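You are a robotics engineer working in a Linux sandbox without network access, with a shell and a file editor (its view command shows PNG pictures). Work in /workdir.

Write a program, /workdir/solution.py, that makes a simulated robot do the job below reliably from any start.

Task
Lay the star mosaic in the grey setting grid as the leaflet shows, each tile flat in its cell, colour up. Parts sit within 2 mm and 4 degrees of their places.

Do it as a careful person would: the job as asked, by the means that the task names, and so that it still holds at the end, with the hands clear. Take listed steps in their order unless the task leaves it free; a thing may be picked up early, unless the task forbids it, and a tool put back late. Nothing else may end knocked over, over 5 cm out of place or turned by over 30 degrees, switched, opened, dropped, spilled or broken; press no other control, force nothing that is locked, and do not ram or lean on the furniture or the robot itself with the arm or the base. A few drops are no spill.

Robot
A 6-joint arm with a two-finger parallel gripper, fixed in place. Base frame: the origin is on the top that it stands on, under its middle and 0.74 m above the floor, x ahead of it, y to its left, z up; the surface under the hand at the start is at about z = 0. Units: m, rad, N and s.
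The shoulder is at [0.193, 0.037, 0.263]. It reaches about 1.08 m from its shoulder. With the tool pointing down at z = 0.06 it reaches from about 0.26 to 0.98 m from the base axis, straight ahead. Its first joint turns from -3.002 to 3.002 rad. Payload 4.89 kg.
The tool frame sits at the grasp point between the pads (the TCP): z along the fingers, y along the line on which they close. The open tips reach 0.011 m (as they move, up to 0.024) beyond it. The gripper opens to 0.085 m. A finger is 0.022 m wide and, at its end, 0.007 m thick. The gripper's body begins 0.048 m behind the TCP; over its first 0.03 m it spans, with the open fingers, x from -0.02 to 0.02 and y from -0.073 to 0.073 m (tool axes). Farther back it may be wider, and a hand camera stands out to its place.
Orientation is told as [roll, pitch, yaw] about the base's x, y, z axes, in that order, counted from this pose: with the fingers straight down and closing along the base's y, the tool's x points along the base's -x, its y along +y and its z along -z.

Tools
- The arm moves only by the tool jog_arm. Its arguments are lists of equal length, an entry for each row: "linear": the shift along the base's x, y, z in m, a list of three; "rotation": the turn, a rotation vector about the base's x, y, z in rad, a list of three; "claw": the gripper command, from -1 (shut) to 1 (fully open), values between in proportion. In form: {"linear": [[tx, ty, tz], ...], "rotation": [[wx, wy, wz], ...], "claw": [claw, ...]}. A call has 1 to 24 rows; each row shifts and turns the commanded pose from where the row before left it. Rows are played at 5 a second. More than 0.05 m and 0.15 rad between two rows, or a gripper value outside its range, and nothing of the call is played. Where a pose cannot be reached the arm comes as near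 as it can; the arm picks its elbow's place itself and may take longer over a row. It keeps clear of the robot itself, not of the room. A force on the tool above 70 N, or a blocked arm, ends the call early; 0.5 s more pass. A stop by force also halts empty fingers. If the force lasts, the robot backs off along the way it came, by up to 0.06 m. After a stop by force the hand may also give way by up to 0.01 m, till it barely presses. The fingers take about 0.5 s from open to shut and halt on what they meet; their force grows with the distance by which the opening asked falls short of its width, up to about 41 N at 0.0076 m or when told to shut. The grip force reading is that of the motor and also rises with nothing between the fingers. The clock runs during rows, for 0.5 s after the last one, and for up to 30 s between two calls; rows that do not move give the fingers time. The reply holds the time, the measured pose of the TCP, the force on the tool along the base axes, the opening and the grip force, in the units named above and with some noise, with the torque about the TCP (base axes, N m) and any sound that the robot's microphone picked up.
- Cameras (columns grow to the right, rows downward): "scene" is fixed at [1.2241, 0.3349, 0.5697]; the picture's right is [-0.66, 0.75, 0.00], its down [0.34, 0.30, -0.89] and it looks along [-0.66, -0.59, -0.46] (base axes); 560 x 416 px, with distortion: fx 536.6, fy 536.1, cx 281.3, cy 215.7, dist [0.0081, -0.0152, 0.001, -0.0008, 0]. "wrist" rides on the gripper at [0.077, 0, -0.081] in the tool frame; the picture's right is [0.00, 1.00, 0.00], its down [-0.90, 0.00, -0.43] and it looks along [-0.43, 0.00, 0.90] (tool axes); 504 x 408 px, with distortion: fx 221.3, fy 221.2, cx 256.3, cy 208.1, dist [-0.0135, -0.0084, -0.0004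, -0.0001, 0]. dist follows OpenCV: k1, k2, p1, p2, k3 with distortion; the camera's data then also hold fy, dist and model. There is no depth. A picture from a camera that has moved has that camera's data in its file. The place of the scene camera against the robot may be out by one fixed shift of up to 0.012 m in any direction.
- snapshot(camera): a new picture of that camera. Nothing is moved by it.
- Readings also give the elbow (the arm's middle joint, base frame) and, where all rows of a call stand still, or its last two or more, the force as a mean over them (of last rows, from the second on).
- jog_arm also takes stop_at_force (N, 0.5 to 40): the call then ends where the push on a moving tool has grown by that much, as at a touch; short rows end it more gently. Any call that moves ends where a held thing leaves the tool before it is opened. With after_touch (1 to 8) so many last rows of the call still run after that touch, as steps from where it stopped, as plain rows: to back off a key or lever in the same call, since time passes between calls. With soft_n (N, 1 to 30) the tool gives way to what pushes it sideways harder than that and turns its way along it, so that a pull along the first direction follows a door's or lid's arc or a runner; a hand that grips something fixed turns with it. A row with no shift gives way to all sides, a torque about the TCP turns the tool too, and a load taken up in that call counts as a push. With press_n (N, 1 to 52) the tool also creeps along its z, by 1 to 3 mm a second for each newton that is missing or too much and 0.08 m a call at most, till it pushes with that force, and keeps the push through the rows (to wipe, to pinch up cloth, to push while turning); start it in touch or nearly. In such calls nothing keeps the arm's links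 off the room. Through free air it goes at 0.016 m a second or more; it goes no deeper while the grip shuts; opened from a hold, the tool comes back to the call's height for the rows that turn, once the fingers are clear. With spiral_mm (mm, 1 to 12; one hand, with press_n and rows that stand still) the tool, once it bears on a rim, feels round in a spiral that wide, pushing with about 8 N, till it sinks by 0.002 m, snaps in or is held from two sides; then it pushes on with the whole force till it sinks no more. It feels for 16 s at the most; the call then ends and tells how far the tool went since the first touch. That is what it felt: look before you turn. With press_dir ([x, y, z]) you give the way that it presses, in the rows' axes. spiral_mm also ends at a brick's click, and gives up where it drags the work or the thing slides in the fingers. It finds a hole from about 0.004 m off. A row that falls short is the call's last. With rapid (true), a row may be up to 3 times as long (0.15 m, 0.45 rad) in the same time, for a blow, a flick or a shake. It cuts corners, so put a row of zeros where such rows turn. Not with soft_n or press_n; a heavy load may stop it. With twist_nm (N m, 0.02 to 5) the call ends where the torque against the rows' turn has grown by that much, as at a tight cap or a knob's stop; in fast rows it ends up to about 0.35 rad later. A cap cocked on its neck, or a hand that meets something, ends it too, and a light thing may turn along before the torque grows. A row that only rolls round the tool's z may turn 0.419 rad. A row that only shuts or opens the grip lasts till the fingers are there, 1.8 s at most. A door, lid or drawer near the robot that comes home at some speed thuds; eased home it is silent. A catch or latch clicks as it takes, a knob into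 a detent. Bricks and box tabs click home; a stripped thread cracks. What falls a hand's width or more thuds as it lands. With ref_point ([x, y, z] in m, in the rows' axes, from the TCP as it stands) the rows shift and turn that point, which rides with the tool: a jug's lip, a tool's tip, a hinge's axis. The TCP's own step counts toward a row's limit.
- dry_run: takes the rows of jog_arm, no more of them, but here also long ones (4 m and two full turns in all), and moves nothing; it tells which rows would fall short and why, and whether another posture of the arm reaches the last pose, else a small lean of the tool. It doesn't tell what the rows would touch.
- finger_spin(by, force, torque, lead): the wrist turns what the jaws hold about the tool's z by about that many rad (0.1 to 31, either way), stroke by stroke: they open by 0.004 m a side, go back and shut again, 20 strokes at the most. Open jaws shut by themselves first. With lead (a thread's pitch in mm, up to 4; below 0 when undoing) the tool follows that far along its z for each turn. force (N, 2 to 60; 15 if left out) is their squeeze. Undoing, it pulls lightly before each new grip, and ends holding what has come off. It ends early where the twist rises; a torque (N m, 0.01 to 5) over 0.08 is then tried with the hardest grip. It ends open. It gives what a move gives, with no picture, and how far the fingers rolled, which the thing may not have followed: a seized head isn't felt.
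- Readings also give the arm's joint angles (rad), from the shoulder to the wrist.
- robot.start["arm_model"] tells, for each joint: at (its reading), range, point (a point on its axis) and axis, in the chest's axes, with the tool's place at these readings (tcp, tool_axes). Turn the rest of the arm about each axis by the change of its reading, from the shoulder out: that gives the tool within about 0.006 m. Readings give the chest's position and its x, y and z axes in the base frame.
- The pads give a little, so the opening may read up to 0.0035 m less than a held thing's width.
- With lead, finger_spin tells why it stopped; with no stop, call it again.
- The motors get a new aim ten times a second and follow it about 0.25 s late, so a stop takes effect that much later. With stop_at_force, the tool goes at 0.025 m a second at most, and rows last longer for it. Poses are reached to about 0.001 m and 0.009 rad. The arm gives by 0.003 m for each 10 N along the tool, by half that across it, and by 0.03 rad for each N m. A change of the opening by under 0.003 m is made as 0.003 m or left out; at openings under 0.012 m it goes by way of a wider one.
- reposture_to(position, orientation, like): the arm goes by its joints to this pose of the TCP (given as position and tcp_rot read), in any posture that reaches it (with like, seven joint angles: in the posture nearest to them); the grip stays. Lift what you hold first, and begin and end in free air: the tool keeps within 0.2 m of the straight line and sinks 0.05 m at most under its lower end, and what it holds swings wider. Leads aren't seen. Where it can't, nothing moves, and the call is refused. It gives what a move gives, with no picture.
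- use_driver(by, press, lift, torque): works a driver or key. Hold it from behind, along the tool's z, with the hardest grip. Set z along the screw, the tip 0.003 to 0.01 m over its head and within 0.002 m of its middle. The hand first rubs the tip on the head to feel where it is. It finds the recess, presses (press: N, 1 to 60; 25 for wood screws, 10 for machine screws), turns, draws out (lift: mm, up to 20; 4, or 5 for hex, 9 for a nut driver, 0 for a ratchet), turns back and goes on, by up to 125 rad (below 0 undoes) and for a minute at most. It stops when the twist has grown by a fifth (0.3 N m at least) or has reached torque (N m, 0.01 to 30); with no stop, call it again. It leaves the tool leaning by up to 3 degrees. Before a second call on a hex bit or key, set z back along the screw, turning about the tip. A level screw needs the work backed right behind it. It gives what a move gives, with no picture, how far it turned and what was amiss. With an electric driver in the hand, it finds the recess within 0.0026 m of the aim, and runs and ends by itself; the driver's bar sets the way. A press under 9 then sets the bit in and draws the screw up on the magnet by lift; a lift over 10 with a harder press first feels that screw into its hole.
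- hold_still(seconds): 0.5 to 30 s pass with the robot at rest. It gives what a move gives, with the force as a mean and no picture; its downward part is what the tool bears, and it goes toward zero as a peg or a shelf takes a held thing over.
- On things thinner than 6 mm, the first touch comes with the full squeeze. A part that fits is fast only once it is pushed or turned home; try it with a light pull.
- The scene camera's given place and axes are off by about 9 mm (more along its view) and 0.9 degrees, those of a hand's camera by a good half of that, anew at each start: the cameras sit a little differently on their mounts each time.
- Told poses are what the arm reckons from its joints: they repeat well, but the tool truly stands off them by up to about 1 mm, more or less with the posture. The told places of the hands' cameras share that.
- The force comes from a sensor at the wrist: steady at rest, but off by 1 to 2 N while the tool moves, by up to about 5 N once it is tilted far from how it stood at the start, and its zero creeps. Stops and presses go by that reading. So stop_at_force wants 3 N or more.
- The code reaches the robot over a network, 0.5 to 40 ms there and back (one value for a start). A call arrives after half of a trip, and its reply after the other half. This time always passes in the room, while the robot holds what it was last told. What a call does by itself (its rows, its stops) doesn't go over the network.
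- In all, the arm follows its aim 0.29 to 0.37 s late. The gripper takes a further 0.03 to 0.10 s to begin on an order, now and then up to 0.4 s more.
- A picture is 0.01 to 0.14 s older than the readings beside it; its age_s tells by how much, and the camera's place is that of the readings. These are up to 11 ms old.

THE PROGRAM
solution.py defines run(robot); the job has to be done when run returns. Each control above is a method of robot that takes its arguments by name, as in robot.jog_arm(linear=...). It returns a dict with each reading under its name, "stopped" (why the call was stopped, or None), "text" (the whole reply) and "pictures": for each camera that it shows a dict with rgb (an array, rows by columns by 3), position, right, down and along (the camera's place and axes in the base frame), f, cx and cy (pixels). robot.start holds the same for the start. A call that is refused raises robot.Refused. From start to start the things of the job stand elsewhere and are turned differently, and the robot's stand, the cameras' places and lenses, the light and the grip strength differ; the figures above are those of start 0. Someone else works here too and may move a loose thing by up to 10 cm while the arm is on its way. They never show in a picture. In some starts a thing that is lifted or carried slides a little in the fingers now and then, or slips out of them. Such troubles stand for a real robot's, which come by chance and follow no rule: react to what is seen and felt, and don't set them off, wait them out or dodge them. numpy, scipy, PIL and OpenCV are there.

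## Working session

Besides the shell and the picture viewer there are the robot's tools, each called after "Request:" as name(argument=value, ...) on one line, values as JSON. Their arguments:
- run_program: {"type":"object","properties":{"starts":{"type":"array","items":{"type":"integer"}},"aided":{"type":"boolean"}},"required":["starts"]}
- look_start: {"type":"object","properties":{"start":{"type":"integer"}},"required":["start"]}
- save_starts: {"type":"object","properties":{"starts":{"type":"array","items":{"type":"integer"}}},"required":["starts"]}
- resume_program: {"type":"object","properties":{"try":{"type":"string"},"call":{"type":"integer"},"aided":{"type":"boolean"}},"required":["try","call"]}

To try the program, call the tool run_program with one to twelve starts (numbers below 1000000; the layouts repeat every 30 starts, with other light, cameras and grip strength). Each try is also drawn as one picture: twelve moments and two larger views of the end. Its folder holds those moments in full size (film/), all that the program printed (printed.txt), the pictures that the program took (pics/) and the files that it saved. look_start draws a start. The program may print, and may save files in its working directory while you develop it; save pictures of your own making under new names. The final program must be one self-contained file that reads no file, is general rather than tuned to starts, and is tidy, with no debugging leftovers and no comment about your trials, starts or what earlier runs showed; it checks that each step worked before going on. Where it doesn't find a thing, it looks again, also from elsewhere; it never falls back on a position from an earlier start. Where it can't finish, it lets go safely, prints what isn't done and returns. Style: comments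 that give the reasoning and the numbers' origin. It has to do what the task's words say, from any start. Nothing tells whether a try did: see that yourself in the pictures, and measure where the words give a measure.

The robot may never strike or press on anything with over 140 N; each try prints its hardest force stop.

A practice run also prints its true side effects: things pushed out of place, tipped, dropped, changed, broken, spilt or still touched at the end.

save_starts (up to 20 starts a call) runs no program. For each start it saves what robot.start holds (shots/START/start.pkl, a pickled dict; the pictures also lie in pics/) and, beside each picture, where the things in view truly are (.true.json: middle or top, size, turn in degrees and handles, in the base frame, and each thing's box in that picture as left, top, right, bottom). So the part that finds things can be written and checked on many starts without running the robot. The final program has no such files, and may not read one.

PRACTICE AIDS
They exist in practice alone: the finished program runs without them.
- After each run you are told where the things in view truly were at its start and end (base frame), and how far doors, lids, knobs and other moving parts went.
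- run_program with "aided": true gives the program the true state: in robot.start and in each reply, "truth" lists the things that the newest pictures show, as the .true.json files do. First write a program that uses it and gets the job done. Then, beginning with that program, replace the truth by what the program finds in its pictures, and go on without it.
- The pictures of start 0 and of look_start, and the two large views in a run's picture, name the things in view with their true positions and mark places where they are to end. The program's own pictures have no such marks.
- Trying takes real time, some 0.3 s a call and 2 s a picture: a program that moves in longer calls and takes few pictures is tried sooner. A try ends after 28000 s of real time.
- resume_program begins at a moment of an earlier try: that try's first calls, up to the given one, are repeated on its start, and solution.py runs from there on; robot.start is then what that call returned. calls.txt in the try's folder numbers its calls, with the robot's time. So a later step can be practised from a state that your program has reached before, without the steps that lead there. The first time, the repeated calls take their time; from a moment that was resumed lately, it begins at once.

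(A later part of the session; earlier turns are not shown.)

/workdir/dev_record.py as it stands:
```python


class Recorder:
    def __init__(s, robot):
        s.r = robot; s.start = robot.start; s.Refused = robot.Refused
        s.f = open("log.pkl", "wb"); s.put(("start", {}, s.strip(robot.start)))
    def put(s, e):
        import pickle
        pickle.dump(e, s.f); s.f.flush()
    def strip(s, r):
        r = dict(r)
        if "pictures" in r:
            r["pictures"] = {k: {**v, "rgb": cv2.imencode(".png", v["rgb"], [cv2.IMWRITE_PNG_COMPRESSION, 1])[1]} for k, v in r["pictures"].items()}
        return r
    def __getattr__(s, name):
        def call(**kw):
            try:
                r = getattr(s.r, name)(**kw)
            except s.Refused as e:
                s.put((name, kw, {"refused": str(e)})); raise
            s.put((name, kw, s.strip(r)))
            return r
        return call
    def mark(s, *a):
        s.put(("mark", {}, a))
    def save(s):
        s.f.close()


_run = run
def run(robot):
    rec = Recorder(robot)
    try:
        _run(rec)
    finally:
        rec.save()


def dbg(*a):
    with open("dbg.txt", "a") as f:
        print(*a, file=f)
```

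```bash
cd /workdir && ls && wc -l parts/*.py && cat build.sh
```

```text
build.sh
cal
dev_record.py
ed.py
exp1.py
exp2.py
exp3.py
exp4.py
exp5.py
explore_lib.py
gfit.py
gfit2.py
gfit3.py
grab.py
hook.py
k.py
lib.py
mont.py
parts
parts_017
parts_018
parts_019
pics
replay.py
runs
shots
sm.py
solution.py
start0
t_board.py
t_body.py
t_calls.py
t_crop.py
t_dry.py
t_edge.py
t_fit.py
t_g.py
t_ghost.py
t_grasp.py
t_land.py
t_land2.py
t_leaf.py
t_pics.py
t_rep.py
t_rep2.py
t_room.py
t_survey.py
t_tile.py
t_why.py
t_x.py
t_zoom.py
truth.py
v
   251 parts/10_geometry.py
    77 parts/20_kinematics.py
   138 parts/30_view.py
   176 parts/40_grid.py
   299 parts/45_tiles.py
   229 parts/50_arm.py
   137 parts/60_grasps.py
   343 parts/70_scene.py
   519 parts/80_job.py
  2169 total
# build.sh [experiment file]: lib.py = the parts; solution.py = parts + experiment + recorder
cd /workdir; cat parts/[0-9]*.py > lib.py
cat lib.py $1 dev_record.py > solution.py
```

```bash
cd /workdir && cat parts/10_geometry.py parts/20_kinematics.py parts/30_view.py
```

```text
"""Lay the star mosaic: 24 tiles into the setting grid, in the leaflet's order.

The ribs of the grid are only 4 mm high and the tiles stand 3 mm apart, so no finger fits
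between two of them. Each tile is therefore pinched by its top few millimetres, measured in
the hand against the grid in one picture, lowered until the fingers are just over its
neighbours, and let go into its cell. All measuring is done with the wrist camera, whose
mount is first calibrated on the grid. Units: m, rad, N.
"""
import contextlib
import itertools

import cv2
import numpy as np
from scipy.optimize import least_squares
from scipy.spatial import ConvexHull
from scipy.spatial.transform import Rotation

UP = np.array([0.0, 0.0, 1.0])


def turn(vector):
    return Rotation.from_rotvec(vector).as_matrix()


def turn_z(angle):
    return turn(angle * UP)


def turn_of(matrix):
    return Rotation.from_matrix(matrix).as_rotvec()


def unit(vector):
    return vector / np.maximum(np.linalg.norm(vector, axis=-1, keepdims=True), 1e-12)


def angle_of(cosine):
    return np.arccos(np.clip(cosine, -1, 1))


def wrap(angle, period=2 * np.pi):
    return (angle + period / 2) % period - period / 2


def at_height(xy, z):
    xy = np.asarray(xy, float)[..., :2]
    return np.concatenate([xy, np.full(xy.shape[:-1] + (1,), z)], -1)


def box(xs, ys, zs):
    return np.array([[x, y, z] for x in xs for y in ys for z in zs], float)


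def prism(corners, low, high):
    return np.vstack([at_height(corners, low), at_height(corners, high)])


class Pose:
    """A rigid placement; `a @ b` chains two, `a(points)` carries points out of its frame."""

    def __init__(self, R, p):
        self.R, self.p = R, np.array(p, float)

    def __matmul__(self, other):
        return Pose(self.R @ other.R, self(other.p))

    def __call__(self, points):
        return np.asarray(points) @ self.R.T + self.p

    def inverse(self):
        return Pose(self.R.T, -self.p @ self.R)

    def shifted(self, shift):
        return Pose(self.R, self.p + shift)

    def nudged(self, step):
        """Turned by step[:3] and shifted by step[3:6], both in its own axes."""
        return Pose(self.R @ turn(step[:3]), self(step[3:6]))

    @property
    def yaw(self):
        return np.arctan2(self.R[1, 0], self.R[0, 0])

    @property
    def tilt(self):
        """The angle between its z axis and the vertical line."""
        return angle_of(abs(self.R[2, 2]))


def flat_pose(p, yaw):
    return Pose(turn_z(yaw), p)


def levelled(pose):
    """The nearest pose that lies flat."""
    axis = np.cross(pose.R[:, 2], UP)
    angle = np.arctan2(np.linalg.norm(axis), pose.R[2, 2])
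    return Pose(turn(unit(axis) * angle) @ pose.R, pose.p)


# ---------------------------------------------------------------- the hand (maker's figures)
TOOL_DOWN = np.diag([-1.0, 1.0, -1.0])
MAX_OPENING = 0.085
PAD_HALF, PAD_THICK, PAD_LONG = 0.011, 0.007, 0.0375
CAMERA_LEAN = np.arcsin(0.43)
CAMERA_ON_TOOL = Pose(turn([0, -CAMERA_LEAN, 0]) @ turn_z(np.pi / 2), [0.077, 0, -0.0806])


def tool_pose(reading):
    return Pose(Rotation.from_euler("xyz", reading["tcp_rot"]).as_matrix() @ TOOL_DOWN,
                reading["position"])


def tip_reach(opening):
    """How far the finger tips stand beyond the TCP. They swing on 57 mm links, which gives
    the stated 11 mm when fully open and 24 mm at the most, near 12 mm of opening."""
    link = 0.05715
    return 0.0243 - link + np.sqrt(link ** 2 - (opening / 2 - 0.006) ** 2)


def hand_boxes(opening):
    """Pads, then their linkages, as corner points in the tool frame."""
    tip, half = tip_reach(opening), opening / 2
    pads = [box((-PAD_HALF, PAD_HALF), (s * half, s * (half + PAD_THICK)), (tip - PAD_LONG, tip))
            for s in (1, -1)]
    links = [np.vstack([
        box((-0.014, 0.014), (s * (half + 0.003), s * (half + 0.015)), (tip - 0.022,)),
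        box((-0.02, 0.02), (s * half, s * (half + 0.031)), (tip - 0.042,)),
        box((-0.02, 0.02), (s * 0.005, s * 0.073), (-0.075,))]) for s in (1, -1)]
    return pads + links


# ---------------------------------------------------------------- the grid and the tiles
# The grid's frame lies in the middle of its floor. The star is made of 45 degree rhombi of
# side 46 mm; that fixes every cell but the 21 mm wide border. The tiles are 3 mm smaller
# than their cells. Ribs, plate and wooden base were measured with the camera and by touch.
SIDE = 0.046
SLANT = SIDE / np.sqrt(2)
INNER = SIDE + SLANT
OUTER = INNER + 0.021
RIB_FOOT, RIB_TOP, RIB_HIGH = 0.0010, 0.0006, 0.004
PLATE_HALF, WOOD_HALF, WOOD_BELOW = 0.110, 0.120, 0.0049
FLOOR_Z = 0.0245
TILE_THICK, BOARD_THICK = 0.016, 0.009
JOINT = 0.003
QUARTERS = [turn_z(k * np.pi / 2) for k in range(4)]

# One quarter of the ribs; the other three are the same, turned.
RIBS = np.array([
    [(0, 0), (SIDE, 0)], [(0, 0), (SLANT, SLANT)],
    [(SIDE, 0), (INNER, SLANT)], [(SIDE, 0), (INNER, -SLANT)],
    [(SLANT, SLANT), (INNER, SLANT)], [(SLANT, SLANT), (SLANT, INNER)],
    [(INNER, -INNER), (INNER, -SLANT)], [(INNER, -SLANT), (INNER, SLANT)],
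    [(INNER, SLANT), (INNER, INNER)], [(INNER, INNER), (INNER, OUTER)],
    [(OUTER, -INNER), (OUTER, -SLANT)], [(OUTER, -SLANT), (OUTER, SLANT)],
    [(OUTER, SLANT), (OUTER, INNER)]])


def rim_of(corners, spacing, spare):
    """Points along a polygon's sides, `spare` short of the corners, and the way out at each."""
    rows = []
    for start, end in zip(corners, np.roll(corners, -1, 0)):
        length, along = np.linalg.norm(end - start), unit(end - start)
        count = int(np.clip(length / spacing, 4, 16))
        rows += [(start + way * along, np.cross(along, UP))
                 for way in np.linspace(spare, length - spare, count)]
    return [np.array(column) for column in zip(*rows)]


class Grip:
    """A way to hold a tile, in the tile's frame: a frame with y along the line on which the
    pads close, the tile's width along that line, and the points midway between the pads at
    which both meet the tile."""

    def __init__(self, frame, width, patch):
        self.frame, self.width, self.patch = frame, width, patch


def side_grip(corners, degrees):
    """By two sides or corners. The frame lies in the tile's face."""
    axes = turn_z(np.radians(degrees))
    x, y, _ = (corners @ axes).T
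    spans = [x[np.abs(y - end) < 1e-6] for end in (y.min(), y.max())]
    along = (max(map(min, spans)) + min(map(max, spans))) / 2
    top = axes @ [along, (y.min() + y.max()) / 2, 0]
    return Grip(Pose(axes, top), np.ptp(y), np.array([top, top - TILE_THICK * UP]))


def face_grip(corners, side):
    """By face and back, 6 mm or more from the corners and at most 20 mm from the middle."""
    middle = corners.mean(0) - TILE_THICK / 2 * UP
    patch = np.clip(0.6 * (corners - corners.mean(0)), -0.02, 0.02)
    return Grip(Pose(turn([side * np.pi / 2, 0, 0]), middle), TILE_THICK, middle + patch)


class Kind:
    """One sort of tile. Its frame lies in the middle of the coloured face, z out of it, y
    across it. `tint` weighs red, green and blue so that greys give 0 and its colour about 1
    more than wood or table; under the likeness `least` a patch cannot be of this kind.
    `spare` grips only serve to fetch a tile, since they hold it less firmly."""

    def __init__(self, name, rgb, tint, least, cell, across, symmetry, grips, spare=()):
        self.name, self.rgb, self.least = name, np.array(rgb, float), least
        self.tint = None if tint is None else np.array(tint, np.float32)
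        corners = at_height(cell, 0.0)
        normals = np.cross(unit(np.roll(corners, -1, 0) - corners), UP)
        before = np.roll(normals, 1, 0)
        corners -= JOINT / 2 * (normals + before) / (1 + (normals * before).sum(1))[:, None]
        axes = turn_z(np.radians(across - 90))
        corners = corners @ axes
        middle = (corners.max(0) + corners.min(0)) / 2
        self.corners = corners - middle
        self.solid = np.vstack([self.corners, self.corners - TILE_THICK * UP])
        self.radius = np.linalg.norm(self.corners, axis=1).max()
        self.rim, self.outward = rim_of(self.corners, 0.004, 0.004)
        # Each cell is given as the pose of a tile seated in it.
        first = Pose(axes, axes @ middle + TILE_THICK * UP)
        self.cells = [Pose(quarter, np.zeros(3)) @ first for quarter in QUARTERS]
        self.alike = [flat_pose(np.zeros(3), 2 * np.pi * k / symmetry) for k in range(symmetry)]
        axis = unit(self.corners[0]) if len(grips) > 1 else np.array([0.0, 1.0, 0.0])
        self.turned_over = Pose(turn(np.pi * axis), -TILE_THICK * UP)
        self.grips, self.spare = ([side_grip(self.corners, degrees + flip)
                                   for flip in (0, 180) for degrees in group]
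                                  for group in (grips, spare))
        self.spare += [face_grip(self.corners, side) for side in (1, -1)]

    def apart(self, pose, other):
        """How far a corner has to go at most between two poses of such a tile."""
        return min(np.linalg.norm((pose @ same)(self.corners) - other(self.corners), axis=1).max()
                   for same in self.alike)


# The leaflet's steps 2 to 6, each with its cell in the first quarter (corners anticlockwise).
# In its view from above, blue lies anticlockwise of each axis and yellow clockwise of it.
KINDS = [
    Kind("blue diamond", rgb=(55, 80, 125), tint=(0, -7, 7), least=0.25,
         cell=[(0, 0), (SIDE, 0), (INNER, SLANT), (SLANT, SLANT)],
         across=90, symmetry=2, grips=(0, 45), spare=(22.5,)),
    Kind("yellow diamond", rgb=(195, 145, 45), tint=(0, 8, -8), least=1.0,
         cell=[(0, 0), (SLANT, SLANT), (SLANT, INNER), (0, SIDE)],
         across=135, symmetry=2, grips=(0, 45), spare=(22.5,)),
    Kind("white triangle", rgb=(200, 190, 165), tint=None, least=0.0,
         cell=[(SIDE, 0), (INNER, -SLANT), (INNER, SLANT)],
         across=0, symmetry=1, grips=(0,), spare=(45, 90, 135)),
    Kind("red square", rgb=(150, 55, 45), tint=(6, -8, 2), least=0.55,
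         cell=[(SLANT, SLANT), (INNER, SLANT), (INNER, INNER), (SLANT, INNER)],
         across=0, symmetry=4, grips=(0, 90)),
    Kind("green bar", rgb=(60, 100, 70), tint=(-6, 9, -3), least=0.25,
         cell=[(INNER, -INNER), (OUTER, -INNER), (OUTER, OUTER), (INNER, OUTER)],
         across=0, symmetry=2, grips=(0,)),
]


# ---------------------------------------------------------------- kinematics
OUTWARD, INWARD = 1, -1     # the hand stands beyond the wrist, or is folded in before it


class Kinematics:
    """The arm's joints in closed form, with the link lengths taken from its own model."""

    def __init__(self, start):
        model = start["arm_model"]
        axes = np.array(model["axis"], float)
        self.used = np.flatnonzero(np.linalg.norm(axes, axis=1) > 0.5)
        self.count = len(axes)
        points, axes = np.array(model["point"])[self.used], axes[self.used]
        self.low, self.high = np.array(model["range"])[self.used].T
        self.shoulder = points[0] + start["chest position"]
        self.upper, self.fore = (np.linalg.norm(np.cross(points[k + 1] - points[k], axes[1]))
                                 for k in (1, 2))
        self.aside = (points[4] - points[0]) @ axes[1]
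        self.wrist = abs((points[5] - points[4]) @ axes[4])
        self.hand = (model["tcp"] - points[4]) @ axes[5]

    def solve(self, pose, posture):
        """Joint angles (elbow up) and the places of the elbow and of the three wrist joints,
        or None where the links cannot meet."""
        x, z = pose.R[:, 0], pose.R[:, 2]
        last = pose.p - self.hand * z
        dx, dy, _ = last - self.shoulder
        radius = np.hypot(dx, dy)
        if radius <= self.aside:
            return None
        swing = np.arctan2(dy, dx) - np.arcsin(self.aside / radius)
        ahead = np.array([np.cos(swing), np.sin(swing), 0.0])
        side = np.array([-ahead[1], ahead[0], 0.0])
        axis = posture * unit(np.cross(side, z))
        middle = last + self.wrist * axis
        first = middle - self.aside * side
        out, up = (first - self.shoulder) @ ahead, first[2] - self.shoulder[2]
        cosine = (out ** 2 + up ** 2 - self.upper ** 2 - self.fore ** 2) / (
            2 * self.upper * self.fore)
        if abs(cosine) >= 1:
            return None
        bend = np.arccos(cosine)
        lift = np.arctan2(out, up) - np.arctan2(self.fore * np.sin(bend),
                                                self.upper + self.fore * cosine)
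        centre = (self.low[3] + self.high[3]) / 2
        pitch = centre + wrap(lift + bend - np.arctan2(axis[2], -axis @ ahead) - centre)
        roll = np.arctan2(np.cross(axis, x) @ z, axis @ x)
        joints = np.array([swing, lift, bend, pitch, posture * angle_of(side @ z), roll])
        elbow = self.shoulder + self.upper * (np.sin(lift) * ahead + np.cos(lift) * UP)
        return joints, np.array([elbow, first, middle, last])

    def pose_at(self, joints):
        swing, lift, bend, pitch, fold, roll = joints
        ahead = np.array([np.cos(swing), np.sin(swing), 0.0])
        side = np.array([-ahead[1], ahead[0], 0.0])
        first = self.shoulder + sum(length * (np.sin(angle) * ahead + np.cos(angle) * UP)
                                    for length, angle in ((self.upper, lift),
                                                          (self.fore, lift + bend)))
        axis = -np.cos(lift + bend - pitch) * ahead + np.sin(lift + bend - pitch) * UP
        z = np.cos(fold) * side + np.sin(fold) * np.cross(axis, side)
        x = np.cos(roll) * axis + np.sin(roll) * np.cross(z, axis)
        return Pose(np.column_stack([x, np.cross(z, x), z]),
                    first + self.aside * side - self.wrist * axis + self.hand * z)

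    def allows(self, joints):
        """Inside the ranges with a margin. The elbow stays 0.15 rad from straight, and short
        of 2.75 rad, just past which the wrist meets the shoulder."""
        return (np.all(joints > self.low + 0.08) and np.all(joints < self.high - 0.08)
                and 0.15 < joints[2] < 2.75 and abs(joints[5]) < 2.9
                and 0.45 < abs(joints[4]) < np.pi - 0.45)

    def as_read(self, joints):
        reading = np.zeros(self.count)
        reading[self.used] = joints
        return reading.tolist()


# ---------------------------------------------------------------- pictures
class View:
    """One picture, with the readings of the tool and its fingers when it was taken."""

    def __init__(self, picture, reading, mount=None, gains=1.0):
        self.rgb = np.float32(picture["rgb"] * gains)
        self.size = np.array(self.rgb.shape[1::-1])
        self.focal = np.array([picture["f"], picture.get("fy", picture["f"])])
        self.centre = np.array([picture["cx"], picture["cy"]])
        self.dist = np.array(picture.get("dist", np.zeros(5)), float)
        axes = np.column_stack([picture["right"], picture["down"], picture["along"]])
        self.told = Pose(Rotation.from_matrix(axes).as_matrix(), picture["position"])
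        self.tool = tool_pose(reading)
        self.opening = reading["gripper_width"]
        if mount is not None:
            # The wrist camera's axes tell the tool's turn more finely than the reading does.
            self.tool = Pose(self.told.R @ CAMERA_ON_TOOL.R.T, self.tool.p)
            self.told = self.tool @ CAMERA_ON_TOOL
        self.set_mount(np.zeros(6) if mount is None else mount)

    def set_mount(self, mount):
        """`mount` is the camera's small turn and shift from where it is told to be."""
        self.camera = self.told.nudged(mount)
        self.hand = self.outline([self.tool(part) for part in hand_boxes(self.opening)])

    def project(self, points, camera=None):
        camera = camera or self.camera
        local = (points - camera.p) @ camera.R
        depth = np.maximum(local[..., 2], 1e-3)
        # Far outside the picture the distortion polynomial would fold points back into it.
        x, y = np.clip(local[..., 0] / depth, -50, 50), np.clip(local[..., 1] / depth, -50, 50)
        r2 = np.minimum(x * x + y * y, 3.0)
        k1, k2, p1, p2, k3 = self.dist
        radial = 1 + r2 * (k1 + r2 * (k2 + r2 * k3))
        return np.stack([x * radial + 2 * p1 * x * y + p2 * (r2 + 2 * x * x),
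                         y * radial + 2 * p2 * x * y + p1 * (r2 + 2 * y * y)],
                        -1) * self.focal + self.centre

    def on_level(self, pixels, z):
        """Where the rays through these pixels meet the level z."""
        ideal = (np.asarray(pixels, float).reshape(-1, 1, 2) - self.centre) / self.focal
        rays = at_height(cv2.undistortPoints(ideal, np.eye(3), self.dist)[:, 0], 1.0)
        rays = rays @ self.camera.R.T
        return self.camera.p + rays * (z - self.camera.p[2]) / np.minimum(rays[:, 2:], -0.05)

    def rise(self, point):
        """The shift that raises `point` by one unit along the camera's ray through it."""
        return (self.camera.p - point) / (self.camera.p[2] - point[2])

    def faces(self, pose):
        return unit(self.camera.p - pose.p) @ pose.R[:, 2] > 0.3

    def outline(self, solids, margin=0):
        """The mask of the pixels that these convex solids cover."""
        mask = np.zeros(self.rgb.shape[:2], np.uint8)
        for solid in solids:
            # What reaches behind the camera is cut off 30 mm ahead of it.
            depth = (solid - self.camera.p) @ self.camera.R[:, 2] - 0.03
            ahead, behind = np.flatnonzero(depth > 0), np.flatnonzero(depth <= 0)
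            cuts = [solid[a] + (solid[b] - solid[a]) * depth[a] / (depth[a] - depth[b])
                    for a, b in itertools.product(ahead, behind)]
            if len(ahead):
                hull = cv2.convexHull(np.int32(self.project(np.vstack([solid[ahead], *cuts])) * 8))
                cv2.fillConvexPoly(mask, hull, 1, shift=3)
        return grown(mask, margin)

    def shows(self, pixels, hidden, border=3):
        inside = np.all((pixels > border) & (pixels < self.size - 1 - border), -1)
        index = np.where(inside[..., None], np.rint(pixels), 0).astype(int)
        return inside & (hidden[index[..., 1], index[..., 0]] == 0)

    def profiles(self, image, pixels, normals, steps):
        """The image across edges: a row for each pixel, averaged over 3 px along the edge."""
        along = normals[:, ::-1] * [-1, 1]
        centre = pixels[:, None] + steps[None, :, None] * normals[:, None]
        rows = [np.float32(centre + shift * along[:, None]) for shift in (-1, 0, 1)]
        return sum(cv2.remap(image, row[..., 0], row[..., 1], cv2.INTER_CUBIC,
                             borderMode=cv2.BORDER_REPLICATE) for row in rows) / 3

    def across(self, points, outward, along):
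        """Unit normals in the picture of edges through `points`, turned to the outer side."""
        pixels = self.project(points)
        tangent = unit(self.project(points + 1e-3 * along) - pixels)
        normals = tangent[:, ::-1] * [-1, 1]
        side = ((self.project(points + 1e-3 * outward) - pixels) * normals).sum(1)
        return normals * np.where(side < 0, -1, 1)[:, None]

    def likeness(self, kind):
        """How much each pixel looks like this kind of tile: by its hue, which shadows leave
        alone, or for white by its weakest channel, less any colour, on a ratio scale."""
        if kind.tint is None:
            grey = np.maximum(self.rgb.min(2) - np.ptp(self.rgb, axis=2), 0)
            return 1.2 * np.log((grey + 30) / 125)
        return self.rgb @ kind.tint / (self.rgb.sum(2) + 25)

    def bodies(self, kind):
        """1 where a pixel may show any side of such a tile: grey, or its glaze. 0 for table and
        wood, whose red exceeds their green by 4 % of their brightness. 0.5 for other glazes."""
        excess = (self.rgb[..., 0] - self.rgb[..., 1]) / (self.rgb.sum(2) + 25)
        level = np.clip((0.04 - excess) / 0.025, 0, 1)
        for other in KINDS:
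            if other.tint is not None:
                level[self.likeness(other) > other.least + 0.15] = 1 if other is kind else 0.5
        return level

    def from_above(self, image, hidden, centre, half, step, z):
        """An image laid flat on the level z (rows go along y), where it is valid, and the
        place of each of its points."""
        ticks = np.arange(-half, half + step / 2, step)
        world = at_height(np.stack(np.meshgrid(ticks + centre[0], ticks + centre[1]), -1), z)
        pixels = np.float32(self.project(world))
        flat = cv2.remap(image, pixels[..., 0], pixels[..., 1], cv2.INTER_LINEAR)
        return flat, self.shows(pixels, grown(hidden, 4)), world


def grown(mask, margin):
    if margin == 0:
        return mask
    return cv2.dilate(mask, cv2.getStructuringElement(cv2.MORPH_ELLIPSE, (2 * margin + 1,) * 2))


PROFILE_STEP = 0.25


def profile_steps(reach):
    return np.arange(-reach - 0.75, reach + 0.76, PROFILE_STEP)


def peak_places(slopes, steps, index):
    """Sub-sample places of the peaks `index` in rows of slopes, and whether they are peaks."""
    rows = np.arange(len(slopes))
    index = np.clip(index, 1, slopes.shape[1] - 2)
    before, peak, after = (slopes[rows, index + k] for k in (-1, 0, 1))
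    shift = 0.5 * (before - after) / np.minimum(before - 2 * peak + after, -1e-6)
    return (steps[2:-2][index] + PROFILE_STEP * np.clip(shift, -1, 1), peak,
            (peak >= before) & (peak >= after))
```

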